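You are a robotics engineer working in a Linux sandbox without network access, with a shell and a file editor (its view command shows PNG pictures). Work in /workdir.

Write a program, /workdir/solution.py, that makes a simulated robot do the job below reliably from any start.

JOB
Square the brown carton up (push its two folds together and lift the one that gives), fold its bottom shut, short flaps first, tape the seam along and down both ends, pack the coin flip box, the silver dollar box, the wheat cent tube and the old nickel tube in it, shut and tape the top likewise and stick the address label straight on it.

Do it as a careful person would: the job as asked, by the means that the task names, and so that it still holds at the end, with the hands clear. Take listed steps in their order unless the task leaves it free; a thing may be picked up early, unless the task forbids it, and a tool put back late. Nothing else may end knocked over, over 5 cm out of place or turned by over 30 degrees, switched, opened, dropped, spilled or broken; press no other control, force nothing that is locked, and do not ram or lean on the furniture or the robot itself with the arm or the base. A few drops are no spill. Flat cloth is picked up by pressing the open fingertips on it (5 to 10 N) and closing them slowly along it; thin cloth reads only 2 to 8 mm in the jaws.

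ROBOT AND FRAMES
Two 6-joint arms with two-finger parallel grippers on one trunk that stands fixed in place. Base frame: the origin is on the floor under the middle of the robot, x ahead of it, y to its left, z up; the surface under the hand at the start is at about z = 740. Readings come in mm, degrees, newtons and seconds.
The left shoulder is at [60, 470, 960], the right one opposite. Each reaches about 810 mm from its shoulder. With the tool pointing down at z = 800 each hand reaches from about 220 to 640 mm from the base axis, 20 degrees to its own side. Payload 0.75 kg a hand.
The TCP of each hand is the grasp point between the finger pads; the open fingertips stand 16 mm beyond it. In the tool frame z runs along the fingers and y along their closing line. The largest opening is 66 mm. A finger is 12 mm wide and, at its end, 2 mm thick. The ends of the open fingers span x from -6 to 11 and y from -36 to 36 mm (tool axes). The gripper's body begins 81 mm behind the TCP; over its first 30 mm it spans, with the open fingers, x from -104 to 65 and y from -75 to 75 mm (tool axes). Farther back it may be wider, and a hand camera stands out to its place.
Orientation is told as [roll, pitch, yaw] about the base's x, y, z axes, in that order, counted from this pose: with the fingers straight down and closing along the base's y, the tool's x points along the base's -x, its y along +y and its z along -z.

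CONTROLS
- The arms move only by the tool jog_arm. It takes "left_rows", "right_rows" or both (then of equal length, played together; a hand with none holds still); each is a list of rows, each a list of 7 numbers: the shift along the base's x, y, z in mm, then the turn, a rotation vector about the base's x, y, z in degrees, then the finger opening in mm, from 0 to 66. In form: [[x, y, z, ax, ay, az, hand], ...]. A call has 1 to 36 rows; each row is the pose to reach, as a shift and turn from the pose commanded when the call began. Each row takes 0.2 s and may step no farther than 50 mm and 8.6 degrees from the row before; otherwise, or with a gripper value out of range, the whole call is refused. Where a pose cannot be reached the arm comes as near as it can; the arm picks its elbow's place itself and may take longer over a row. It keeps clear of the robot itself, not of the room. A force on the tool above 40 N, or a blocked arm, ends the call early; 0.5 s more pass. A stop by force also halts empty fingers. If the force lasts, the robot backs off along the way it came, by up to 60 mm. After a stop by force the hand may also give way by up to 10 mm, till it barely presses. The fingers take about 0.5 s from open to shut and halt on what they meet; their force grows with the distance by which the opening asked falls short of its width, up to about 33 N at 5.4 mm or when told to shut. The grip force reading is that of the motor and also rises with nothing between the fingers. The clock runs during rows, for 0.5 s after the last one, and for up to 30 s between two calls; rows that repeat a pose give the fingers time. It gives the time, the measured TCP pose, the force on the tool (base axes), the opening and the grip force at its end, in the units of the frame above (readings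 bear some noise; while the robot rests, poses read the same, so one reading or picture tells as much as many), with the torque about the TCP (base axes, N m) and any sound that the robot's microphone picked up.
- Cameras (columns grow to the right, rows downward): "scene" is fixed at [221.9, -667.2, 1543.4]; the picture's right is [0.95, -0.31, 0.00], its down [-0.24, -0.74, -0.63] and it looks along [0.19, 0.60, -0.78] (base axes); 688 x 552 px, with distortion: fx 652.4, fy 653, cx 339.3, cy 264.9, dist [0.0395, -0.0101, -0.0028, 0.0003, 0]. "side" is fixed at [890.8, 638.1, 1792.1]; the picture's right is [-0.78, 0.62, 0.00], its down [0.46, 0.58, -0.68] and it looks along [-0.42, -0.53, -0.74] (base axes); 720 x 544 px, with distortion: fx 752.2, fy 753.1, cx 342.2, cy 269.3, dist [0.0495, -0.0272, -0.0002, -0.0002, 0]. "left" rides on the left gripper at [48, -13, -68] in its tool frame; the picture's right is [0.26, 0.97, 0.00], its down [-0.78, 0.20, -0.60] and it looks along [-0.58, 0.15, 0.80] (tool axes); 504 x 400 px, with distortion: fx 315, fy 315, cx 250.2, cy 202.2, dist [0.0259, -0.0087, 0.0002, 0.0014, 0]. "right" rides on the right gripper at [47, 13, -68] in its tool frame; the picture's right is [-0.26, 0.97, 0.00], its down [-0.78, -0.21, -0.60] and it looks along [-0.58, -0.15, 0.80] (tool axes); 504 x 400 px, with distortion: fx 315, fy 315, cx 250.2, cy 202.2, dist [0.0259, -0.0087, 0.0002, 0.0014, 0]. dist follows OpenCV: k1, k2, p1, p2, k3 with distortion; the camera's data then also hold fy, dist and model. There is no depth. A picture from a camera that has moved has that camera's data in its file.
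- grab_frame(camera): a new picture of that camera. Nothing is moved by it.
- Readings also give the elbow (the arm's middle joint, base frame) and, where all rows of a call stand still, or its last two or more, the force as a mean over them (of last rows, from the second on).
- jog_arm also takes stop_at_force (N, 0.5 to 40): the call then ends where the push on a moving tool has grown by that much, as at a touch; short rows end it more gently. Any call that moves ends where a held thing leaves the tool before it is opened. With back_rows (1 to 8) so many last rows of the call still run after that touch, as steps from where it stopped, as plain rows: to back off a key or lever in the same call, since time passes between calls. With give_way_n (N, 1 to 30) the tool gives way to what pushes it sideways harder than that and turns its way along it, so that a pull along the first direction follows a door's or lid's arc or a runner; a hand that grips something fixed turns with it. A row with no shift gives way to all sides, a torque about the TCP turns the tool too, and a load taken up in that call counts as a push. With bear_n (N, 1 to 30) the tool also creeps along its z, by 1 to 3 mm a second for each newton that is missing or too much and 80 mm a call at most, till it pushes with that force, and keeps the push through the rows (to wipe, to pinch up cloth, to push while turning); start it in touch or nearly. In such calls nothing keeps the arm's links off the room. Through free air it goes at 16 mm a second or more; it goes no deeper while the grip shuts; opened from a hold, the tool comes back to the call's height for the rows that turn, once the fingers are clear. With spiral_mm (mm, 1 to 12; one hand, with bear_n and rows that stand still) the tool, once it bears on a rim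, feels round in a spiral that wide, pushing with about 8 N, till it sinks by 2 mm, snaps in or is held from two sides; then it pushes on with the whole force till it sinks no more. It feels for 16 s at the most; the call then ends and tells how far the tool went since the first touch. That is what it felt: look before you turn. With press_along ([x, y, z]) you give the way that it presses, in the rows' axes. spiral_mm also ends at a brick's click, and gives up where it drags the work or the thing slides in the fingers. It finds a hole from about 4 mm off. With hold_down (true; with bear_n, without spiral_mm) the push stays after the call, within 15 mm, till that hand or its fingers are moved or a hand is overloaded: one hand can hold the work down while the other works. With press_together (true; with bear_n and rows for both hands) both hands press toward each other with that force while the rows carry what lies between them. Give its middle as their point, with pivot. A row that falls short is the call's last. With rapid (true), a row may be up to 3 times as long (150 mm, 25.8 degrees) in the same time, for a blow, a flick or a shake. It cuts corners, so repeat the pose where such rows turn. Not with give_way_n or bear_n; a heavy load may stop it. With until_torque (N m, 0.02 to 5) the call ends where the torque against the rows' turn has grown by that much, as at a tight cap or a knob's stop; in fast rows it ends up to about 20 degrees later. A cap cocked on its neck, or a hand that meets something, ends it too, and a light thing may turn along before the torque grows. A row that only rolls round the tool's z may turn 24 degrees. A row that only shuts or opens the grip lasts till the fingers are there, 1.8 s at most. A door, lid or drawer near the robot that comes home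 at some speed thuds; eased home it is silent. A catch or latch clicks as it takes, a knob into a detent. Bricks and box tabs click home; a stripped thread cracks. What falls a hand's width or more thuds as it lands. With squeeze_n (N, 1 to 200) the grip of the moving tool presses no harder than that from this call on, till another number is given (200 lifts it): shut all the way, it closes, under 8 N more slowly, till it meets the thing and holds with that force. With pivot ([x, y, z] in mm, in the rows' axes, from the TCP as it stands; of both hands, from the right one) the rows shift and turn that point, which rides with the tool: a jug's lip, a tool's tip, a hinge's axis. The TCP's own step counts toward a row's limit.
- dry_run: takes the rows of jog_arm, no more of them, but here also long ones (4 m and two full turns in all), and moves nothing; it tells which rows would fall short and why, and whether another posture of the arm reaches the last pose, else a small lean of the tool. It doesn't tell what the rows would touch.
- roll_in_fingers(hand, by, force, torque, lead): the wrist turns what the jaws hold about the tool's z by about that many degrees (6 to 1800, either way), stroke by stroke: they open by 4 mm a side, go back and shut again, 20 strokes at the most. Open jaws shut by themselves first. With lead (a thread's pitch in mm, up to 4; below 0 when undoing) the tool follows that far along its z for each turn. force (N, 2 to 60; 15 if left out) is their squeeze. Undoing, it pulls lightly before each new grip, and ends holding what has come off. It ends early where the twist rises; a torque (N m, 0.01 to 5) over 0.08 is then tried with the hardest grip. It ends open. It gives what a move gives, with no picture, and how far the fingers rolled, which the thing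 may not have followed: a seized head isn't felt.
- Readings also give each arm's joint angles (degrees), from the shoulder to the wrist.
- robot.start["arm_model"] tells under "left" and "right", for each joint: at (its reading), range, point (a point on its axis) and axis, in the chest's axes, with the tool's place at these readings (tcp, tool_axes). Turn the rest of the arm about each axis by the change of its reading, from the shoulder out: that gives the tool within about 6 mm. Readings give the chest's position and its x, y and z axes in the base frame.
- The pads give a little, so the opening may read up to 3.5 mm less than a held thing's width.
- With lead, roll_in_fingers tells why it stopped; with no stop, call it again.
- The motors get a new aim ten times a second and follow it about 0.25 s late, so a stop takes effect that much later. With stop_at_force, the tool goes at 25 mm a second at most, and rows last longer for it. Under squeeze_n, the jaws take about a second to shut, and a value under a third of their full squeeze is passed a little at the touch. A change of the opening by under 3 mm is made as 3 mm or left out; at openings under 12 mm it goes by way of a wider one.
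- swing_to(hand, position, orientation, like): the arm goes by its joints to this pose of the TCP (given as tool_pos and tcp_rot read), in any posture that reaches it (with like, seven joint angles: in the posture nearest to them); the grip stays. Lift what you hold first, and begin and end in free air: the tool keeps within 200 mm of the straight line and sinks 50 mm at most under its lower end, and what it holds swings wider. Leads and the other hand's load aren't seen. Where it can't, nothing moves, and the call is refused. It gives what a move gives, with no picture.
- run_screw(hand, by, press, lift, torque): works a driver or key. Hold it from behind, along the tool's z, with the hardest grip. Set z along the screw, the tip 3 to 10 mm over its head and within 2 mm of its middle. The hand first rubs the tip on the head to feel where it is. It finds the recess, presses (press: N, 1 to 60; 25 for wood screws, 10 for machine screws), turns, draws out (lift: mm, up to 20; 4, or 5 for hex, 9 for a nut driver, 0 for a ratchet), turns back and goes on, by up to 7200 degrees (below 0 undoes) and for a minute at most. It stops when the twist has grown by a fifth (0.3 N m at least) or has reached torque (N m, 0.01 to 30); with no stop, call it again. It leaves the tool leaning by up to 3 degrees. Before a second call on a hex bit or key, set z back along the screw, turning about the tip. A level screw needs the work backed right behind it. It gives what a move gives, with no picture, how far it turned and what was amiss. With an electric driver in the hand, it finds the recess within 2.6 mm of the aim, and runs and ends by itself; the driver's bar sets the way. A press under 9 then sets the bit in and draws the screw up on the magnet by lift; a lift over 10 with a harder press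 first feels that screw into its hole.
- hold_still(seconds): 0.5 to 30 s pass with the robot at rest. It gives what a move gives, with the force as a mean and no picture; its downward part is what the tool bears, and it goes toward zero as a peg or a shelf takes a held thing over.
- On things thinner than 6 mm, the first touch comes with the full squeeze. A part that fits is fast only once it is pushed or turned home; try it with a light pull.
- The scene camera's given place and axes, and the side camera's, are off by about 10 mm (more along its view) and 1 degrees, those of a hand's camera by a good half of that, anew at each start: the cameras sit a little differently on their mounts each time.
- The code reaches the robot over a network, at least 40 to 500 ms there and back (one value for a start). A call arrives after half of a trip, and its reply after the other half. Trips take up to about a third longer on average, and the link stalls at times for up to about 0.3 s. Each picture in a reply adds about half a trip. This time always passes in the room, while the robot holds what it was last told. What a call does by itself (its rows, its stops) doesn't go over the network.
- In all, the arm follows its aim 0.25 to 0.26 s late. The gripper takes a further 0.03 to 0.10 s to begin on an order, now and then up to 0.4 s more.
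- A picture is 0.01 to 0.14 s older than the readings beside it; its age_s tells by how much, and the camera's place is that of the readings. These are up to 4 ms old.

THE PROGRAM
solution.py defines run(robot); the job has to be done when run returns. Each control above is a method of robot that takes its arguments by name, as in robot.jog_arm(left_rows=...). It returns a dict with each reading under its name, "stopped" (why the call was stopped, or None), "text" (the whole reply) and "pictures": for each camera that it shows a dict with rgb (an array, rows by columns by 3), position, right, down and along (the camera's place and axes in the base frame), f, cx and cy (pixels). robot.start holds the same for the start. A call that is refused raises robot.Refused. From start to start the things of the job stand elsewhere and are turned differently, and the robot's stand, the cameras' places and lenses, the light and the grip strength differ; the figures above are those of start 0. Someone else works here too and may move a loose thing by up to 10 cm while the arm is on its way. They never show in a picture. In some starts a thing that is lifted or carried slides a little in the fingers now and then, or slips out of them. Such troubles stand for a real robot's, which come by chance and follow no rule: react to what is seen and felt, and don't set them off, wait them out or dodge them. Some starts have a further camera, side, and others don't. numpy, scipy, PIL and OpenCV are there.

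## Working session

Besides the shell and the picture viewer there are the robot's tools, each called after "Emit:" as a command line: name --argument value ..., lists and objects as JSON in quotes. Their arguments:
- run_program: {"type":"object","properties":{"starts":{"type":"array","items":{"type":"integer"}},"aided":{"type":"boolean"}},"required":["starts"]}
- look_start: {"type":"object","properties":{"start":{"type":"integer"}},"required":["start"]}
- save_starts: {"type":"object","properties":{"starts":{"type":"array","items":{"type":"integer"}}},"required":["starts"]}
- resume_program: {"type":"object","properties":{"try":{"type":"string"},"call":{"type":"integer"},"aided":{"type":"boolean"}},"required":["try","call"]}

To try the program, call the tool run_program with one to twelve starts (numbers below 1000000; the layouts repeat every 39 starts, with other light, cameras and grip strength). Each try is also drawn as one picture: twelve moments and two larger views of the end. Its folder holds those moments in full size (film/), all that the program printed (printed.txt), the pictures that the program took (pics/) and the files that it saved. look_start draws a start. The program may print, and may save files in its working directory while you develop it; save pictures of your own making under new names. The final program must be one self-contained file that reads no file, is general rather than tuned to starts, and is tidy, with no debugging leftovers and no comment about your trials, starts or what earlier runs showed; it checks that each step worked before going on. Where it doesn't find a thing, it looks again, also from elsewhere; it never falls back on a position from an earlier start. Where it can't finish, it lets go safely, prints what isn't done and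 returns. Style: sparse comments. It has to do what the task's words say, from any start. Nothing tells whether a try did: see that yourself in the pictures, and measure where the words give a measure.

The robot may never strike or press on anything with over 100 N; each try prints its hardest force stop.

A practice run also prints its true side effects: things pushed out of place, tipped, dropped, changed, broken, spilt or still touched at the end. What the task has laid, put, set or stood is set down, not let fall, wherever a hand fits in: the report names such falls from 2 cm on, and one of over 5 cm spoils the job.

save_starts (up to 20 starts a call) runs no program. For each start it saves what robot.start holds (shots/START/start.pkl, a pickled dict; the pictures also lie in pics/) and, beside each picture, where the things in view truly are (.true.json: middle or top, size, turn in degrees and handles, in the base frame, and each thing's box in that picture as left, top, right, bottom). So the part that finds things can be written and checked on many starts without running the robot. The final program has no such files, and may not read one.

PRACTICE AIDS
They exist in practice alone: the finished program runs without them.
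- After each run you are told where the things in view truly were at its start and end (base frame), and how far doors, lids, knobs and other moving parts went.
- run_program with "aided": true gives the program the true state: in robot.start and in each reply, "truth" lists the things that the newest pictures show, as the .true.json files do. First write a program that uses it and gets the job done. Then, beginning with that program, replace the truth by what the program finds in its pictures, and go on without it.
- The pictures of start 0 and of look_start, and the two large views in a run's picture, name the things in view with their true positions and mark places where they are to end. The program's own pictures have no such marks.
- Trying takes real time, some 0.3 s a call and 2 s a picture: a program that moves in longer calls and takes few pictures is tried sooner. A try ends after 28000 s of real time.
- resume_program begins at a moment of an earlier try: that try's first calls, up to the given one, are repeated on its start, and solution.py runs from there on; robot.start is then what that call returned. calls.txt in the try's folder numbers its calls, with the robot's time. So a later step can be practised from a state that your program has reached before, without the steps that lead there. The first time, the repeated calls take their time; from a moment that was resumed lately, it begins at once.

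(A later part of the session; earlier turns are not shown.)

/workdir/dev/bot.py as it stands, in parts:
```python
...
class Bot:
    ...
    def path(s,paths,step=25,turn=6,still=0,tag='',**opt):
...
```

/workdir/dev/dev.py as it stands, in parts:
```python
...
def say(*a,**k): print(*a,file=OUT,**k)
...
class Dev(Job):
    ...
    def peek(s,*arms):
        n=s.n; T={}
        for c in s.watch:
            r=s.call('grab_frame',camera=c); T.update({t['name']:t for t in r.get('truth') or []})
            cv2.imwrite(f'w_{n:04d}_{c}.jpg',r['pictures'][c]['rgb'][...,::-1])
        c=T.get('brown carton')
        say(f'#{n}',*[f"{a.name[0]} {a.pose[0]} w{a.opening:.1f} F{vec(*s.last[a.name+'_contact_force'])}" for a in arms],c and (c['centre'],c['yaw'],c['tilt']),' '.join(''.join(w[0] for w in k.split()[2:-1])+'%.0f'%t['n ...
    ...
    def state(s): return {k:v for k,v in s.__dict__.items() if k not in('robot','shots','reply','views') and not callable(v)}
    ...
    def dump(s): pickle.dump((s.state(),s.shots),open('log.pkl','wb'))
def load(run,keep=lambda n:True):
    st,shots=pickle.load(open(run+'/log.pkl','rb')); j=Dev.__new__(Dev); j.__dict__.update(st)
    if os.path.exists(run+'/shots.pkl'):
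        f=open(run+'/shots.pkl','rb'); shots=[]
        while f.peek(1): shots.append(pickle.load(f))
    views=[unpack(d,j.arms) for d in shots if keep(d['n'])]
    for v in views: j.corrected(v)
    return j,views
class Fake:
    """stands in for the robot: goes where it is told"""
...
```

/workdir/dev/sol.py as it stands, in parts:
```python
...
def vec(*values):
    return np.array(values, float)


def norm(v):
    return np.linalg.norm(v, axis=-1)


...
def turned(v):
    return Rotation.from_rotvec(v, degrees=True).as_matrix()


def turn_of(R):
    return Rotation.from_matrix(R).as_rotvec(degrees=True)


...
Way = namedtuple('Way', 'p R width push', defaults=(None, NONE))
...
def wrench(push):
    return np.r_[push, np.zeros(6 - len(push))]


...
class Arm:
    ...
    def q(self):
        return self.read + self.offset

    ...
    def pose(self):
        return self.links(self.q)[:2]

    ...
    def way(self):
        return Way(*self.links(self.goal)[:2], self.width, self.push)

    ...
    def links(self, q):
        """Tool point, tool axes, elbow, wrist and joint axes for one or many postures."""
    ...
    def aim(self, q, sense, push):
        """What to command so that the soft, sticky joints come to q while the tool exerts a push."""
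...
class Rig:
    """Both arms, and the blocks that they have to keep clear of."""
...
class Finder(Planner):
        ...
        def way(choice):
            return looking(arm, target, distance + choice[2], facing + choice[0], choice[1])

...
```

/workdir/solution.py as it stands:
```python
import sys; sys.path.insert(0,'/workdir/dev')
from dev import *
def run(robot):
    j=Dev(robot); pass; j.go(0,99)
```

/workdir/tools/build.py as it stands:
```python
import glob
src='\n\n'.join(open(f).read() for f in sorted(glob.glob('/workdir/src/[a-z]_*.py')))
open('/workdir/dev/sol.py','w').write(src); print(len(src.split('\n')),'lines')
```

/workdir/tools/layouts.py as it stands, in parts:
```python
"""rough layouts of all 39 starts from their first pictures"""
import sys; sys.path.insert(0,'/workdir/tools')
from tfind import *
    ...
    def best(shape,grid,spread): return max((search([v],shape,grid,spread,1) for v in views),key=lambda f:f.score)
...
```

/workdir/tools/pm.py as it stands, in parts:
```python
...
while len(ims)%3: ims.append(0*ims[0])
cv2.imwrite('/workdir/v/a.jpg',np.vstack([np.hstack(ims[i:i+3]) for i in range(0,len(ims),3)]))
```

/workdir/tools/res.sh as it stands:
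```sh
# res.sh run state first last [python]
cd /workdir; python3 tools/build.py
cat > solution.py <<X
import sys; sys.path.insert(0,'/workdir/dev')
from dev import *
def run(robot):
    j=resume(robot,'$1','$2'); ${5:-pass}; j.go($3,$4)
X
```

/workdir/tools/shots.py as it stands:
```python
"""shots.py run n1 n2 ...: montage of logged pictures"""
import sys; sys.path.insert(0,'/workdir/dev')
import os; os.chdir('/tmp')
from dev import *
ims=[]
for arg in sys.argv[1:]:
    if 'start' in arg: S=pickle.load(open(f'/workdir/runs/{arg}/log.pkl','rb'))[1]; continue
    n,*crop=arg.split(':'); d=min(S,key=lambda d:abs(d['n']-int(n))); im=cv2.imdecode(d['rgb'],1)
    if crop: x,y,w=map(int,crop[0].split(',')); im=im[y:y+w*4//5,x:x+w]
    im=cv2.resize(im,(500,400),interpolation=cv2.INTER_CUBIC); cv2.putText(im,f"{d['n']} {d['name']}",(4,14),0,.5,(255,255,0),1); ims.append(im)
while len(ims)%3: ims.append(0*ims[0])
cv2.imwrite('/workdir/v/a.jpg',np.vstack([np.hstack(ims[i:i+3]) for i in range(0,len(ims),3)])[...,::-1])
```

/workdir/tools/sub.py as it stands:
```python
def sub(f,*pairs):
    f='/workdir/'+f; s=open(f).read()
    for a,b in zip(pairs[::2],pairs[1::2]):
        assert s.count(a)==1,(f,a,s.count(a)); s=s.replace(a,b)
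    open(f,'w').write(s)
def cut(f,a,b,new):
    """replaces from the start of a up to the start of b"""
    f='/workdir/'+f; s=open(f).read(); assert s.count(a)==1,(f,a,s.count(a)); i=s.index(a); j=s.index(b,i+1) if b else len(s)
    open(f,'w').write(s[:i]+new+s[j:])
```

```bash
cd /workdir; sed -i "s#S=pickle.load(open(f'/workdir/runs/{arg}/log.pkl','rb'))\[1\]; continue#S=shots_of('/workdir/runs/'+arg); continue#" tools/shots.py; python3 - <<'E'
import sys; sys.path.insert(0,'/workdir/tools')
from sub import *
sub('dev/dev.py',"""    if os.path.exists(run+'/shots.pkl'):
        f=open(run+'/shots.pkl','rb'); shots=[]
        while f.peek(1): shots.append(pickle.load(f))
""","    shots=shots_of(run)\n","def load(run,","""def shots_of(run):
    if not os.path.exists(run+'/shots.pkl'): return pickle.load(open(run+'/log.pkl','rb'))[1]
    f=open(run+'/shots.pkl','rb'); shots=[]
    while f.peek(1): shots.append(pickle.load(f))
    return shots
def load(run,""")
E
cat tools/rests.py; python3 tools/rests.py 100_start77 69 74 -67.5; python3 tools/rests.py 100_start100 69 74 -90.2; python3 tools/shots.py 100_start77 65 66 67 68; ls runs/100_start77/film
```

```text
"""rests.py run n0 n1: wanted pose, push and error at the end of each move"""
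import sys,pickle; sys.path.insert(0,'/workdir/dev')
import os; os.chdir('/tmp')
from dev import *
A=Rig(Fake(0)); f=open(f'/workdir/runs/{sys.argv[1]}/rests.pkl','rb'); az=float(sys.argv[4]) if sys.argv[4:] else 0
while 1:
    try: d=pickle.load(f)
    except EOFError: break
    if int(sys.argv[2])<=d['n']<=int(sys.argv[3]):
        a=getattr(A,d['arm']); T=about(2,az)
        print(d['n'],d['arm'][0],'rows',d['rows'],a.links(d['goal'])[0],'push',d['push'][:3]@T,'err',d['err']@T,'dq',d['read']+d['offset']-d['goal'],'free',(a.links(d['goal']+a.aim(d['goal'],0,d['push'])-a.aim(d['goal'],0,0*d['push']))[0]-a.links(d['goal'])[0])@T)
69 l rows None [341.3 178.3 774.1] push [0. 0. 0.] err [0.5 0.6 1. ] dq [ 0.1 -0.1 -0.1 -0.6  0.1  0.8] free [-0. -0. -0.]
69 r rows None [ 502.6 -201.5  773.3] push [0. 0. 0.] err [ 1.  -0.1  1.5] dq [-0.2 -0.2  0.1  0.1  0.1  0. ] free [0. 0. 0.]
70 l rows None [341.3 178.3 758.1] push [0. 0. 0.] err [-0.4  0.7  0.5] dq [ 0.1 -0.1 -0.   0.   0.2  0.2] free [0. 0. 0.]
70 r rows None [ 502.6 -201.5  757.3] push [0. 0. 0.] err [ 1.1 -1.5  0.7] dq [-0.2 -0.2  0.3  0.1  0.2  0.3] free [-0. -0. -0.]
71 l rows None [341.3 178.3 757.1] push [ 0.  0. -6.] err [0.1 1.1 1. ] dq [ 0.1 -0.1  0.   0.1 -0.1 -0.1] free [-3.9 -1.9 -4.7]
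71 r rows None [ 502.6 -201.5  756.3] push [ 0.  0. -6.] err [ 1.1 -1.   1. ] dq [-0.2 -0.2  0.2  0.2  0.3  0.1] free [ 0.9 -4.4 -7.4]
72 r rows None [ 492.6 -177.5  761.4] push [-2. -0.  0.] err [-0.3  0.5  0.5] dq [ 0.  -0.  -0.1  0.   0.   0.4] free [-7.7 -1.4  0.4]
73 l rows None [341.3 178.3 757.1] push [ 2.2  0.  -8. ] err [0.3 1.5 1.4] dq [ 0.1 -0.2  0.   0.1 -0.1 -0.5] free [-2.5 -3.2 -4.8]
73 r rows None [ 466.9 -114.3  882. ] push [-3. -0.  0.] err [ 65.8   4.2 -92.8] dq [-12.1   3.9  13.6  16.8 -17.2 -21.1] free [-12.2  -3.7   0.5]
74 l rows None [342.8 178.7 758.4] push [0. 0. 0.] err [ 2.8 -3.1  1.6] dq [-0.5 -0.2 -0.  -0.7 -0.1  0.7] free [-0.  0.  0.]
69 l rows None [395.5  92.5 774.1] push [0. 0. 0.] err [1.4 0.4 2.3] dq [-0.2 -0.2 -0.2  0.3  0.1 -0.6] free [-0.  0.  0.]
69 r rows None [ 397.8 -320.1  773.3] push [0. 0. 0.] err [ 0.4 -1.2  1.9] dq [-0.1 -0.4  0.2  0.1  0.4 -0.3] free [0. 0. 0.]
70 l rows None [395.5  92.5 758.1] push [0. 0. 0.] err [ 1.2 -0.8  2.2] dq [-0.2 -0.4  0.3 -0.1 -0.3  0.2] free [-0. -0.  0.]
70 r rows None [ 397.8 -320.1  757.3] push [0. 0. 0.] err [ 1.  -2.9  1.1] dq [-0.1 -0.3  0.3 -0.2  0.5 -0.2] free [-0.  0.  0.]
71 l rows None [395.5  92.5 757.1] push [ 0.  0. -6.] err [-0.3 -1.9 -0.4] dq [-0.  -0.1  0.4 -0.5 -0.2  0.5] free [-3.6 -3.4 -7.2]
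71 r rows None [ 397.8 -320.1  756.3] push [ 0.  0. -6.] err [ 1.  -2.3  0.4] dq [-0.1 -0.2  0.4  0.   0.2 -0.1] free [ 1.2 -3.2 -3.7]
72 r rows None [ 397.8 -294.1  760.7] push [-2. -0.  0.] err [-2.2 -1.9 -0.4] dq [ 0.4 -0.   0.2  0.5 -0.2 -0.1] free [-3.5 -1.2  0.5]
73 l rows None [395.5  92.5 757.1] push [ 2.2  0.  -8. ] err [-0.6 -1.9 -0.4] dq [ 0.  -0.1  0.3 -0.4  0.1  0.3] free [-0.2 -7.4 -8.3]
73 r rows None [ 396.1 -224.   880.5] push [-3. -0.  0.] err [ 1.2 -0.2  0.9] dq [-0.3 -0.3  0.4  0.5 -0.2 -0.3] free [-6.1 -2.9  0.9]
74 l rows None [393.3   8.9 927.3] push [ 2.4  0.  -0.1] err [-20.6  12.6 -15.3] dq [ 2.3  0.3  1.7  0.9 -0.2  0.5] free [ 4.1 -4.7  0.8]
74 r rows None [ 396.4 -140.6  908.4] push [-2.4 -0.   0.5] err [ 2.4  9.8 11.5] dq [-1.2 -0.8 -1.   0.3  0.  -0.6] free [-5.2 -3.5  1.2]
00_0s.png
01_35s.png
02_58s.png
03_123s.png
04_160s.png
05_195s.png
06_254s.png
07_307s.png
08_380s.png
09_467s.png
10_508s.png
11_550s.png
```

View /workdir/runs/100_start77/film.png

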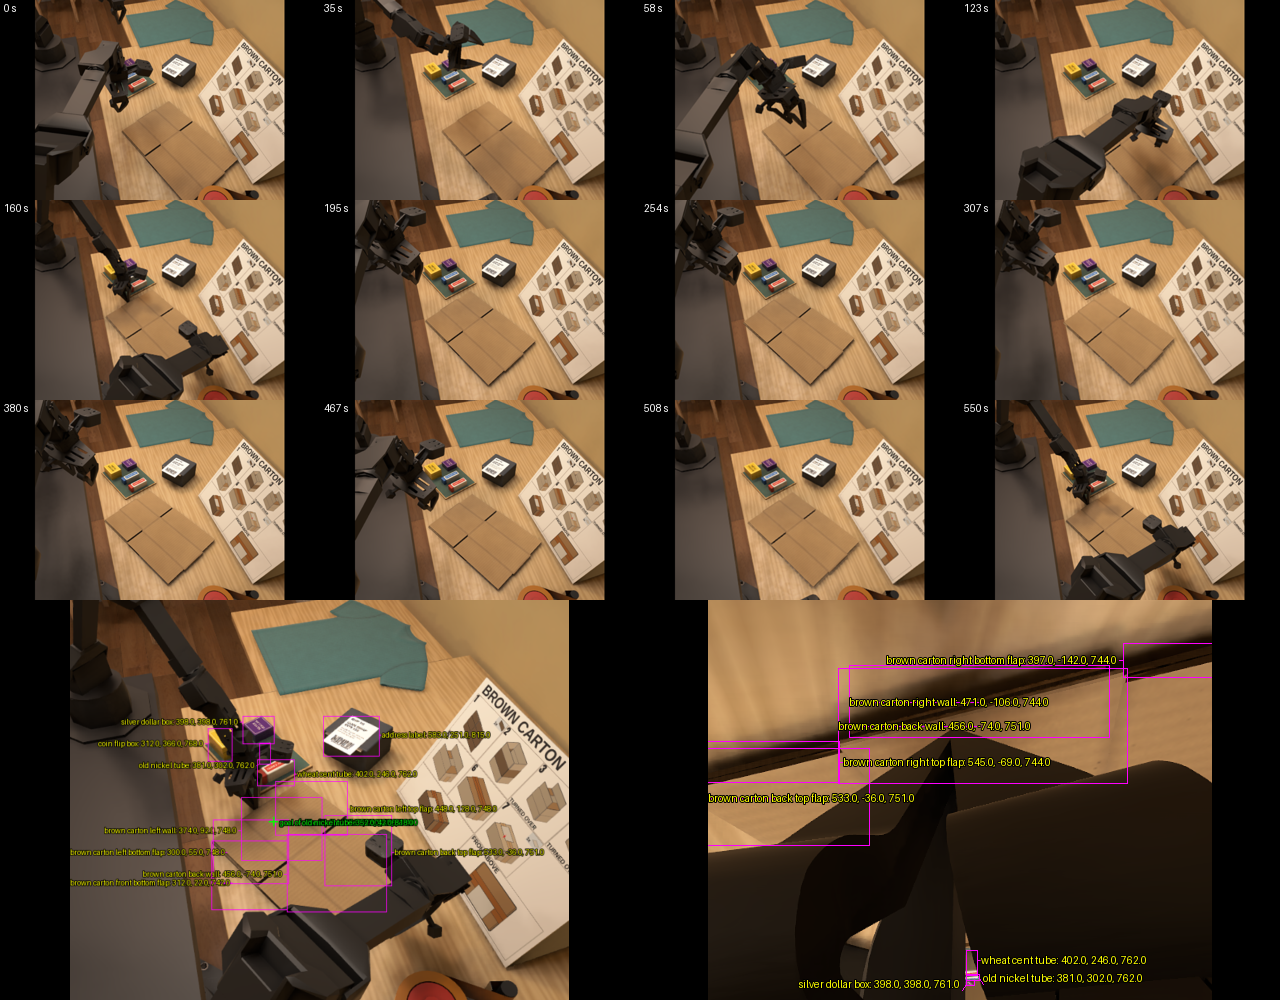

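```bash
cd /workdir; cat > dev/slow.py <<'E'
from dev import *
def slow(j,when,cams=('scene','right'),split=1,stop=True):
    """splits the chosen move_both into single legs and looks after each"""
    mb=j.move_both
    def mid(a,b,k): return Way(a.p+k*(b.p-a.p),turned(k*turn_of(b.R@a.R.T))@a.R,b.width,wrench(a.push)+k*(wrench(b.push)-wrench(a.push)))
    def move_both(runs,**k):
        if not when(runs): return mb(runs,**k)
        pickle.dump(j.state(),open('st_p.pkl','wb')); say('SAVED p',j.n)
        n=len(list(runs.values())[0]); j.watch=cams
        for i in range(n):
            at={a:a.way for a in runs}
            for s in range(1,split+1):
                mb({a:[mid(at[a],w[i],s/split)] for a,w in runs.items()},**dict(k,rest=k.get('rest',1) if i==n-1 and s==split else 0))
                say('    leg',i,*[f'{a.name[0]} err {a.pose[0]-a.way.p} dq {a.q-a.goal} q {a.q.round()}' for a in runs])
        j.watch=()
        if stop: raise KeyError('enough')
    j.move_both=move_both
E
sh tools/res.sh 100_start77 0 1 1 "from slow import slow; slow(j,lambda r:len(r)==2 and len(list(r.values())[0])==6,split=2); j.attempt=lambda f,**k:f()"
```

```text
2342 lines
```

Emit:
resume_program --try "100_start77" --call 48 --aided true

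```text
start 77: the program ran to its end; ended at 156 s after 36 calls; force stops 0; side effects: swap carton is still touched; swap carton left is still touched; picture: runs/101_start77/film.png
truly, at the start (base frame, mm): brown carton middle [437.0, -20.0, 742.0], turned -68.0 degrees; coin flip box middle [312.0, 366.0, 768.0], turned 110.0 degrees; brown carton inside top [398.0, -36.0, 818.0], turned -68.0 degrees; silver dollar box middle [398.0, 398.0, 761.0], turned 110.0 degrees; wheat cent tube middle [402.0, 246.0, 762.0], turned 110.0 degrees; old nickel tube middle [381.0, 302.0, 762.0], turned 110.0 degrees; address label middle [583.0, 251.0, 815.0], turned -56.0 degrees; brown carton left bottom flap middle [347.0, -19.0, 748.0], turned to 0.0 degrees (shut 90.0, open 0.0); brown carton front bottom flap middle [357.0, -53.0, 742.0], turned to 0.0 degrees (shut 90.0, open 0.0); brown carton left wall middle [423.0, 12.0, 748.0], turned to 2.0 degrees (shut 90.0, open 0.0); brown carton left top flap middle [500.0, 43.0, 748.0], turned to 0.0 degrees (shut 90.0, open 0.0); brown carton back bottom flap middle [413.0, -192.0, 751.0], turned to 0.0 degrees (shut 90.0, open 0.0); brown carton front top flap middle [517.0, 12.0, 742.0], turned to 0.0 degrees (shut 90.0, open 0.0); goods board middle [374.0, 323.0, 744.0], turned 110.0 degrees; brown carton back wall middle [493.0, -159.0, 751.0], turned to 178.0 degrees (shut 90.0, open 0.0); brown carton right wall middle [507.0, -192.0, 744.0], turned to 2.0 degrees (shut 90.0, open 0.0)
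truly, at the end (base frame, mm): brown carton middle [389.0, 70.0, 742.0], turned -68.0 degrees; coin flip box middle [312.0, 366.0, 768.0], turned 110.0 degrees; brown carton inside top [350.0, 54.0, 818.0], turned -68.0 degrees; silver dollar box middle [398.0, 398.0, 761.0], turned 110.0 degrees; wheat cent tube middle [402.0, 246.0, 762.0], turned 110.0 degrees; old nickel tube middle [381.0, 302.0, 762.0], turned 110.0 degrees; address label middle [583.0, 251.0, 815.0], turned -56.0 degrees; brown carton left wall middle [376.0, 103.0, 748.0], turned to 2.0 degrees (shut 90.0, open 0.0); brown carton right wall middle [458.0, -102.0, 744.0], turned to 2.0 degrees (shut 90.0, open 0.0); brown carton left bottom flap middle [299.0, 72.0, 748.0], turned to 0.0 degrees (shut 90.0, open 0.0); brown carton left top flap middle [452.0, 133.0, 748.0], turned to 0.0 degrees (shut 90.0, open 0.0); brown carton right top flap middle [535.0, -71.0, 744.0], turned to -0.0 degrees (shut 90.0, open 0.0); brown carton back wall middle [445.0, -69.0, 751.0], turned to 178.0 degrees (shut 90.0, open 0.0); brown carton right bottom flap middle [382.0, -132.0, 744.0], turned to -0.0 degrees (shut 90.0, open 0.0); brown carton front bottom flap middle [309.0, 38.0, 742.0], turned to 0.1 degrees (shut 90.0, open 0.0); brown carton front top flap middle [469.0, 102.0, 742.0], turned to 0.0 degrees (shut 90.0, open 0.0)
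truly, parts that move: brown carton left bottom flap turns from 90 (shut) to 0 (open) degrees: 0 at the start, 0 to 0 on the way, 0 at the end; brown carton front bottom flap turns from 90 (shut) to 0 (open) degrees: 0 at the start, 0 to 0.1 on the way, 0.1 at the end; brown carton left wall turns from 90 (shut) to 0 (open) degrees: 2 at the start, 2 to 7 on the way, 2 at the end; brown carton left top flap turns from 90 (shut) to 0 (open) degrees: 0 at the start, 0 to 0 on the way, 0 at the end; brown carton back bottom flap turns from 90 (shut) to 0 (open) degrees: 0 at the start, 0 to 0 on the way, 0 at the end; brown carton front top flap turns from 90 (shut) to 0 (open) degrees: 0 at the start, 0 to 0 on the way, 0 at the end; brown carton back wall turns from 90 (shut) to 0 (open) degrees: 178 at the start, 173 to 178 on the way, 178 at the end; brown carton right wall turns from 90 (shut) to 0 (open) degrees: 2 at the start, 2 to 7 on the way, 2 at the end
```

```bash
cd /workdir; tr -s ' ' < runs/101_start77/out.txt | cut -c1-330 | grep -v "^ *File\|^ *~~\|^ *\^"; cat > tools/ws.py <<'E'
"""ws.py run pattern [x y w]: montage of watch pictures"""
import sys,glob,cv2,numpy as np
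fs=sorted(glob.glob(f'/workdir/runs/{sys.argv[1]}/w_{sys.argv[2]}.jpg'))[:15]; ims=[]
for f in fs:
    im=cv2.imread(f)
    if sys.argv[3:]: x,y,w=map(int,sys.argv[3:6]); im=im[y:y+w*4//5,x:x+w]
    im=cv2.resize(im,(400,320),interpolation=cv2.INTER_CUBIC); cv2.putText(im,f.split('w_')[-1][:-4],(4,14),0,.5,(0,255,255),1); ims.append(im)
while len(ims)%3: ims.append(0*ims[0])
cv2.imwrite('/workdir/v/a.jpg',np.vstack([np.hstack(ims[i:i+3]) for i in range(0,len(ims),3)]))
E
python3 tools/ws.py 101_start77 '*_right'
```

```text
#53 carton [466. -88.9 -67.4] m17 err [0.9 0.6 0.6] 
#60 carton [422.3 -10.4 -67.7] m20 err [1.2 1.2 0.3] 
#68 carton [423.5 -8.6 -67.9] m18 err [2.4 3. 0.1] 
 buckle [ 0. 18. -42.] 4 real 4.5 SAVED p 72
#73 l [345.2 179.9 758.1] w0.0 F[-1.2 3.9 13.6] r [ 492.3 -177.3 761.6] w0.0 F[-1.7 -6.5 -0.1] ([389.0, 70.0, 742.0], -68.0, 0) l2 r2 lb0 rt-0 lt0 b178 rb0 bt0 fb0
 leg 0 l err [1.4 1.2 1. ] dq [ 0.4 -0.1 0. -0.5 0.1 0.7] q [-42. 27. 121. -27. 18. 8.] r err [ 0.3 0.5 -0.3] dq [-0. 0.1 0. 0.3 -0.2 0.1] q [ 27. 48. 76. 24. 57. -98.]
#76 l [345.8 180. 758. ] w0.0 F[-3.7 6.7 14.1] r [ 492.4 -177. 762. ] w0.0 F[ 1.8 -9.1 0.1] ([389.0, 70.0, 742.0], -68.0, 0) l2 r2 lb0 rt-0 lt0 b178 rb0 bt0 fb0
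 leg 0 l err [2. 1.3 0.9] dq [ 0.4 -0.1 0. -0.2 -0. -0.1] q [-42. 27. 121. -26. 18. 7.] r err [ 0.7 0.3 -0.4] dq [-0.1 0.1 -0. 0.5 -0.1 0.3] q [ 27. 48. 76. 24. 57. -98.]
#79 l [345.7 179.9 758.1] w0.0 F[-4.1 13.1 14.5] r [ 493. -175. 775.1] w0.0 F[ 7.9 -12.3 -3.2] ([388.0, 70.0, 742.0], -68.0, 0) l7 r7 lb0 lt0 rt-0 b173 rb0 bt0 fb0
 leg 1 l err [1.9 1.2 1. ] dq [ 0.3 -0.1 0. -0.2 0. 0.3] q [-42. 27. 121. -26. 18. 8.] r err [1.8 1. 2.1] dq [-0.2 -0.1 -0.1 0.7 -0.2 0.1] q [ 27. 46. 76. 22. 58. -96.]
#82 STOP stopped in row 2 (right hand): the arm was blocked; the commanded pose is now the measured one
#82 l [345.8 179.8 758.3] w0.0 F[-0.9 2.8 6.3] r [ 493.8 -174.9 784.6] w0.0 F[2.6 0.7 0.2] ([389.0, 70.0, 742.0], -68.0, 0) l2 r2 lb0 lt0 rt-0 b178 rb-0 fb0 ft0
 0))
 self.play(steps, rest, **options)
 self.check(reply, list(steps))
 super().check(reply,arms)
 raise Failed(stopped or 'the arm fell short of its way')
sol.Failed: stopped in row 2 (right hand): the arm was blocked; the commanded pose is now the measured one

doubts [] times {'jog_arm': [17.0, 38.0, 67.0, 27.0], 'grab_frame': [19.0, 13.0, 0.0, 0.0]}
```

View /workdir/v/a.jpg

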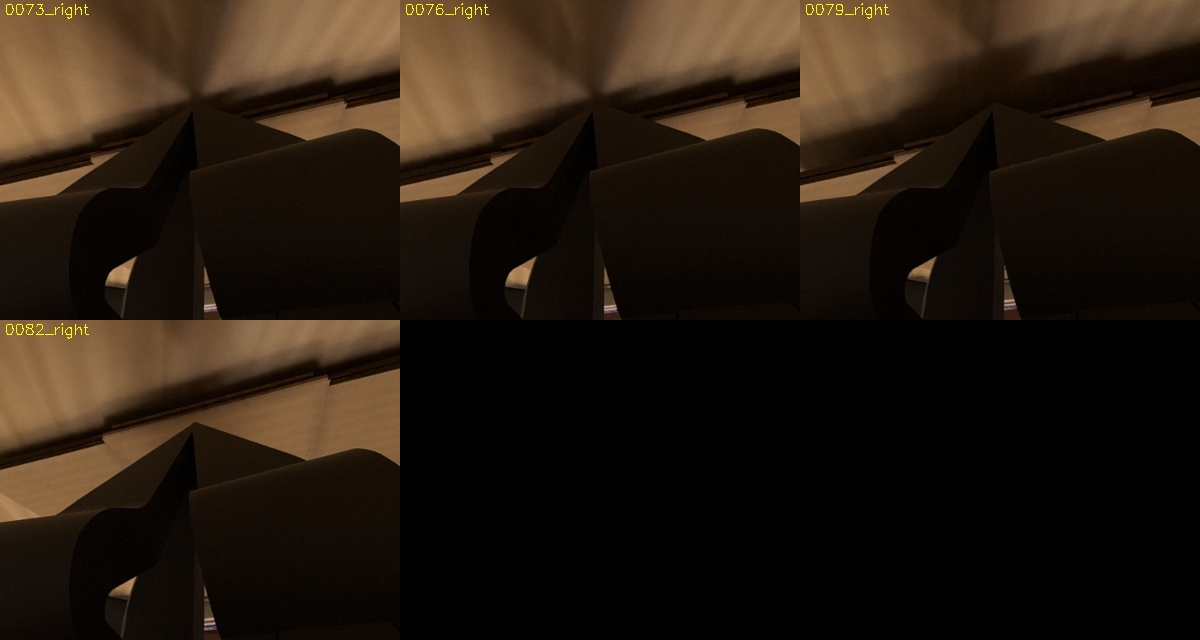

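```bash
cd /workdir; cat > /tmp/off.py <<'E'
import sys,pickle,glob; sys.path.insert(0,'/workdir/dev')
import os; os.chdir('/tmp')
from dev import *
A=Rig(Fake(0))
for run in sorted(glob.glob('/workdir/runs/09[138]_*')+glob.glob('/workdir/runs/100_*')):
    f=open(run+'/rests.pkl','rb'); D=[]
    while f.peek(1): D.append(pickle.load(f))
    o=''; best=(0,)
    for i,d in enumerate(D):
        a=getattr(A,d['arm'])
        if d['arm']=='right' and abs(norm(d['push'][:3])-2)<.01 and not o:
            dq=11*(a.aim(d['goal'],0,d['push'])-a.aim(d['goal'],0,0*d['push'])); o=f"{dq} {norm(a.links(d['goal']+dq)[0]-a.links(d['goal'])[0]):.0f}"
            l=[e for e in D[:i] if e['arm']=='left'][-1]; b=A.left; p=-d['push']*11*.75+vec(0,0,-8,0,0,0)
            dq=b.aim(l['goal'],0,p)-b.aim(l['goal'],0,0*p); o+=f" L {dq} {norm(b.links(l['goal']+dq)[0]-b.links(l['goal'])[0]):.0f}"
        e=norm(a.links(d['sent'])[0]-a.links(d['read'])[0])
        if e>best[0] and norm(d['err'])<40: best=(round(e),d['n'],d['arm'],d['sent']-d['read'])
    print(run[-12:],o,'| max',*best)
E
python3 /tmp/off.py | tr -s ' '
```

```text
/091_start47 [ 7.2 -0.1 -0.2 2.6 0.5 0. ] 62 L [-4.4 0.4 -0.4 -1.3 -0.7 0. ] 47 | max 46 74 left [-2.6 -1.3 -2.4 -1.7 -0.2 0.7]
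/091_start53 [ 5.1 -0.3 -0.7 1.8 0.5 0. ] 35 L [-5.2 0.5 -0.3 -1.4 -0.5 0. ] 54 | max 48 62 left [-3.1 -1.5 -2.1 -1.5 -0.1 0.7]
/093_start42 [ 3.5 -0.2 -0.5 1.1 1.2 0. ] 19 L [-6.9 0.7 0.1 -1.8 -0.3 0. ] 86 | max 55 74 left [-4. -0.7 -1.4 -0.4 -0.7 -1.9]
/093_start61 [ 6.3 -0.3 -0.7 2.2 0.1 0. ] 53 L [-5.1 0.5 -0.3 -1.1 -0.1 0. ] 48 | max 52 74 left [-3. -2.5 -1.9 -1.9 -0.2 0.5]
/098_start48 [ 5.7 -0. -0. 2. 0.8 0. ] 40 L [-4.9 0.5 -0.3 -1.4 -0.8 0. ] 56 | max 49 62 left [-2.4 -1.4 -2.2 -1.5 -1.2 -0.2]
/098_start49 [ 5.8 -0. -0.1 2. 0.8 0. ] 40 L [-3.9 0.4 -0.5 -1.2 -0.8 0. ] 41 | max 48 74 left [-2.6 -1.6 -2.5 -1.6 -0.1 -0.1]
/098_start61 [ 5.7 -0.3 -0.6 2. 0.4 0. ] 42 L [-4.2 0.4 -0.5 -1.3 -0.5 0. ] 39 | max 46 74 left [-2.9 -1.6 -2.2 -2.2 0.3 0.3]
/098_start80 [5.6 0.1 0.1 1.9 1. 0. ] 38 L [-4.4 0.5 -0.3 -1.3 -0.8 0. ] 51 | max 51 74 left [-2.6 -1.9 -1.7 -1.5 -1. 0.6]
/098_start81 [ 3.8 -0.3 -0.6 1.2 1.1 0. ] 21 L [-6.8 0.7 0.1 -2. -0.5 0. ] 83 | max 55 74 left [-3.2 -1.6 -1.9 -0.6 -1.1 -0.8]
/098_start86 [ 7. -0.1 -0.2 2.5 0.5 0. ] 59 L [-4.4 0.4 -0.4 -1.2 -0.7 0. ] 47 | max 44 86 left [-2.5 -1.6 -2.1 -0.7 -0.3 -0.6]
100_start100 [ 5.6 -0.3 -0.6 1.9 0.4 0. ] 41 L [-4.2 0.4 -0.5 -1.3 -0.5 0. ] 39 | max 47 74 left [-3. -1.7 -2.5 -1.2 0.4 -0.5]
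100_start119 [5.5 0. 0.1 1.9 1. 0. ] 37 L [-4.6 0.5 -0.3 -1.4 -0.8 0. ] 53 | max 51 74 left [-2.5 -1.9 -1.8 -1.8 -0.9 0.7]
100_start120 [ 3.7 -0.3 -0.6 1.2 1.1 0. ] 21 L [-6.8 0.7 0.1 -2.1 -0.5 0. ] 83 | max 56 74 left [-3.2 -1.6 -2.2 -0.4 -0.7 -0.8]
/100_start52 [ 4. -0.4 -0.9 1.3 0.8 0. ] 25 L [-6.7 0.7 0. -1.9 -0.4 0. ] 79 | max 53 62 left [-3.2 -1.4 -2.5 -0.5 -0.4 -0.7]
/100_start56 [ 4.4 -0. -0.1 1.4 1.1 0. ] 25 L [-5.8 0.6 -0.1 -1.5 -0.5 0. ] 69 | max 53 74 left [-2.7 -1.5 -2.5 -1. -0.6 -1.8]
/100_start74 [ 7.5 -0.2 -0.3 2.7 0.3 0. ] 68 L [-4.3 0.4 -0.5 -1.2 -0.6 0. ] 42 | max 47 104 left [-2.8 -1.9 -2. -1.7 0.1 0.4]
/100_start77 [ 8.6 -0.1 -0.1 3.1 0.3 0. ] 86 L [-1.9 0. -1. -0.5 -0.7 0. ] 16 | max 37 163 right [ 0. -2.7 -2. -0.5 0.8 0.8]
/100_start87 [5.8 0. 0. 2. 0.9 0. ] 41 L [-4.7 0.5 -0.3 -1.3 -0.8 0. ] 54 | max 40 185 left [-0. 1.8 2. -0.6 1.1 0.7]
```

```bash
cd /workdir; python3 tools/rests.py 100_start100 168 218 124 | tr -s ' ' | cut -c1-170 | sed 's/dq.*free/free/'; python3 tools/shots.py 100_start100 174 175 179 180 195 196 200 201 211
```

```text
168 r rows None [ 428.7 -204.8 1027.1] push [0. 0. 0.] err [-1.7 1.4 -1.2] free [0. 0. 0.]
169 r rows None [ 428.7 -204.8 1027.1] push [0. 0. 0.] err [-1.5 1.3 0.3] free [-0. 0. 0.]
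170 r rows None [ 338.8 -278.8 1154.6] push [0. 0. 0.] err [ 0.2 -0.4 0.8] free [0. 0. 0.]
172 r rows None [ 276.2 -176.8 1154.6] push [0. 0. 0.] err [-1. -0.4 -1.1] free [0. 0. 0.]
176 r rows None [ 411.5 -467.2 899. ] push [0. 0. 0.] err [-0.8 -1.2 2.2] free [0. 0. 0.]
177 r rows None [ 411.5 -467.2 899. ] push [0. 0. 0.] err [-1.1 -1. 1.6] free [0. 0. 0.]
181 r rows None [ 413.3 -468.6 769. ] push [0. 0. 0.] err [-0.6 -2.3 1.4] free [0. 0. 0.]
182 r rows None [ 413.3 -468.6 769. ] push [0. 0. 0.] err [-0.2 -0.6 -0.1] free [0. 0. 0.]
183 r rows None [ 413.3 -468.6 769. ] push [0. 0. 0.] err [ 0.2 0.8 -1.5] free [-0. -0. 0.]
184 r rows None [ 478.4 -443.1 892.7] push [0. 0. 2.7] err [ 8.5 42.1 -46.3] free [-0.6 -1. 2.4]
185 r rows None [ 438.8 -459.6 846.4] push [0. 0. 0.] err [0.1 0.1 0. ] free [0. 0. 0.]
186 r rows None [ 438.7 -459.6 936.4] push [0. 0. 0.] err [ 0.8 1.1 -2.4] free [0. 0. 0.]
188 r rows None [ 351.6 -513.5 1075. ] push [0. 0. 0.] err [ 0.6 0.2 -0.9] free [0. 0. 0.]
189 r rows None [ 348.5 -514. 1077.9] push [0. 0. 0.] err [ 1.2 -0.4 -0.5] free [-0. -0. 0.]
190 r rows None [ 348.5 -514. 1077.9] push [0. 0. 0.] err [ 2.1 0.2 -1.2] free [0. 0. 0.]
191 r rows None [ 164.6 -526.7 1045. ] push [0. 0. 0.] err [ 0.2 -1.2 -0.2] free [-0. -0. 0.]
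193 r rows None [ 205.9 -395.8 1045. ] push [0. 0. 0.] err [ 0.6 -0.5 0.1] free [ 0. -0. 0.]
197 r rows None [ 419.6 -486.7 899. ] push [0. 0. 0.] err [ 2.7 1.2 -0.8] free [0. 0. 0.]
198 r rows None [ 419.6 -486.7 899. ] push [0. 0. 0.] err [ 2.4 0.7 -1.2] free [0. 0. 0.]
202 r rows None [ 421.2 -485.3 769. ] push [0. 0. 0.] err [-0.5 -1.4 1.7] free [0. 0. 0.]
203 r rows None [ 421.2 -485.3 769. ] push [0. 0. 0.] err [-0.9 0.1 0.8] free [0. 0. 0.]
204 r rows None [ 485.7 -458.3 892.7] push [0. 0. 2.7] err [-0.3 1.4 -0.6] free [-0.6 -1. 2.5]
205 r rows None [ 485.7 -458.3 892.7] push [0. 0. 2.7] err [ 0.1 0.4 -0.4] free [-0.6 -1. 2.5]
206 r rows None [ 485.7 -458.3 952.7] push [0. 0. 3.8] err [ 0.7 0.7 -3.1] free [-0.6 -1. 3.7]
207 r rows None [ 382.1 -556.3 1006.2] push [0. 0. 0.] err [-1.5 -0.7 -3. ] free [-0. -0. 0.]
208 r rows None [ 601.1 -398.3 1098.4] push [0. 0. 0.] err [-0.9 2.4 -8.7] free [ 0. -0. 0.]
210 r rows None [ 601.1 -398.3 1098.4] push [0. 0. 0.] err [-0.5 1.6 -6.8] free [ 0. -0. 0.]
212 r rows None [ 594.4 -388.4 1012.7] push [0. 0. 3.8] err [-0.7 1.4 2.6] free [ 0.2 -1.2 6.7]
213 r rows None [ 541.3 -310. 1084.8] push [ 0.4 0. -2.2] err [-12.3 3.7 -8.4] free [ 0.2 0.4 -3.6]
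214 r rows None [ 474.3 -211.2 1091.3] push [ 1. 0. -2.2] err [-7.6 1.4 -7.9] free [ 2.6 0.5 -3.8]
215 r rows None [ 461. -229.1 1171.4] push [0. 0. 0.] err [ 2.7 -2.3 -7.7] free [ 0. 0. -0.]
217 l rows None [384.3 -70.4 989.4] push [0. 0. 0.] err [-13.2 -0.1 42.8] free [0. 0. 0.]
218 r rows None [ 382.1 -556.3 1006.2] push [0. 0. 0.] err [ 0.7 0.1 -2.5] free [-0. -0. 0.]
```

View /workdir/v/a.jpg

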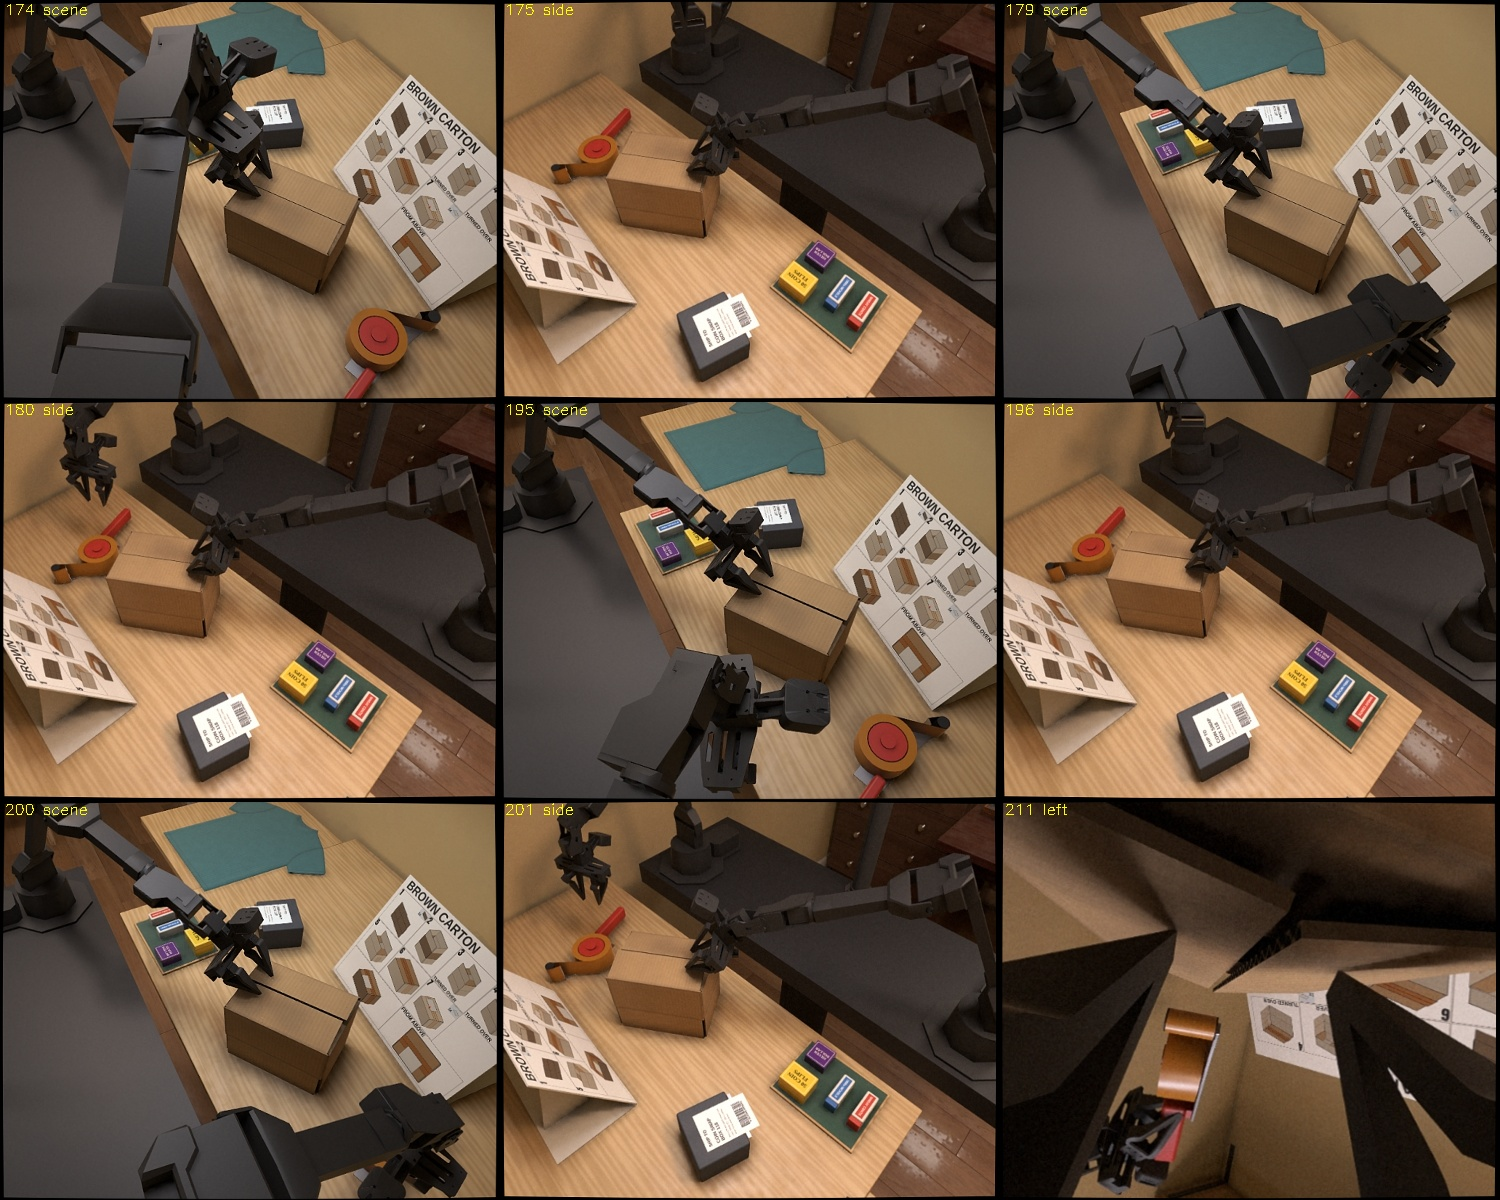

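```bash
cd /workdir; echo "-- 74"; sed -n '/== 5/,$p' runs/100_start74/out.txt | tr -s ' ' | cut -c1-190 | grep -v "^ *File\|^ *~~\|^ *\^"; for s in 74 119 120 52; do echo "-- $s"; grep -E "TROUBLE|STOP|MISSED|==" runs/100_start$s/out.txt | tr -s ' ' | cut -c1-130 | grep -v "held thing left"; done
```

```text
-- 74
-- 74
SAVED 0 call 48 t 96.9 == 0 survey done, real 414
 buckle [15. 18. 42.] 4 real 4.8 #73 STOP stopped in row 10 (right hand): the arm was blocked (hand on something outside); the com
 TROUBLE go_on stopped in row 10 (right hand): the arm was blocked (hand on something outside); the commanded pose is now the meas
SAVED 1 call 129 t 318.4 == 1 square_up done, real 307
#225 STOP stopped in row 23 (right hand): the arm was blocked; the commanded pose is now the measured one
 TROUBLE stopped in row 23 (right hand): the arm was blocked; the commanded pose is now the measured one
SAVED 2 call 311 t 773.4 == 2 close done, real 578
SAVED 3 call 326 t 818.7 == 3 turn_over done, real 56
SAVED 4 call 463 t 1079.1 == 4 pack done, real 271
 TROUBLE the tape does not take
 TROUBLE shut_long_flaps the flap is not between the fingers
 TROUBLE shut_long_flaps the flap is not between the fingers
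 TROUBLE shut_long_flaps the flap is not between the fingers
 TROUBLE shut_long_flaps the flap is not between the fingers
save(str(i)); say(f'== {i} {step.__name__} done, real {time.time()-t0:.0f}')
-- 119
SAVED 0 call 48 t 94.4 == 0 survey done, real 400
SAVED 1 call 99 t 256.2 == 1 square_up done, real 257
SAVED 2 call 217 t 551.3 == 2 close done, real 415
SAVED 3 call 232 t 594.3 == 3 turn_over done, real 47
 TROUBLE pack_good the wheat cent tube has been moved
 TROUBLE pack_good the wheat cent tube has been moved
 TROUBLE pack_good the wheat cent tube has been moved
 TROUBLE pack_good the wheat cent tube has been moved
SAVED 4 call 424 t 968.0 == 4 pack done, real 391
SAVED 5 call 531 t 1236.0 == 5 close done, real 315
SAVED 6 call 573 t 1322.7 == 6 label done, real 90
SAVED 7 call 575 t 1332.0 == 7 park done, real 5
-- 120
SAVED 0 call 48 t 85.6 == 0 survey done, real 410
SAVED 1 call 99 t 235.7 == 1 square_up done, real 198
SAVED 2 call 213 t 509.1 == 2 close done, real 375
SAVED 3 call 228 t 550.5 == 3 turn_over done, real 47
SAVED 4 call 333 t 729.8 == 4 pack done, real 180
SAVED 5 call 442 t 981.3 == 5 close done, real 357
SAVED 6 call 484 t 1062.8 == 6 label done, real 83
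SAVED 7 call 486 t 1071.2 == 7 park done, real 4
-- 52
SAVED 0 call 48 t 101.5 == 0 survey done, real 420
SAVED 1 call 87 t 235.5 == 1 square_up done, real 167
SAVED 2 call 205 t 553.2 == 2 close done, real 423
SAVED 3 call 220 t 599.4 == 3 turn_over done, real 48
SAVED 4 call 345 t 890.9 == 4 pack done, real 279
SAVED 5 call 498 t 1321.5 == 5 close done, real 526
SAVED 6 call 540 t 1412.2 == 6 label done, real 87
SAVED 7 call 542 t 1422.7 == 7 park done, real 5
```

```bash
cd /workdir; python3 tools/shots.py 100_start87 181 182 183 184 193 195 196 197
```

```text
(no output)
```

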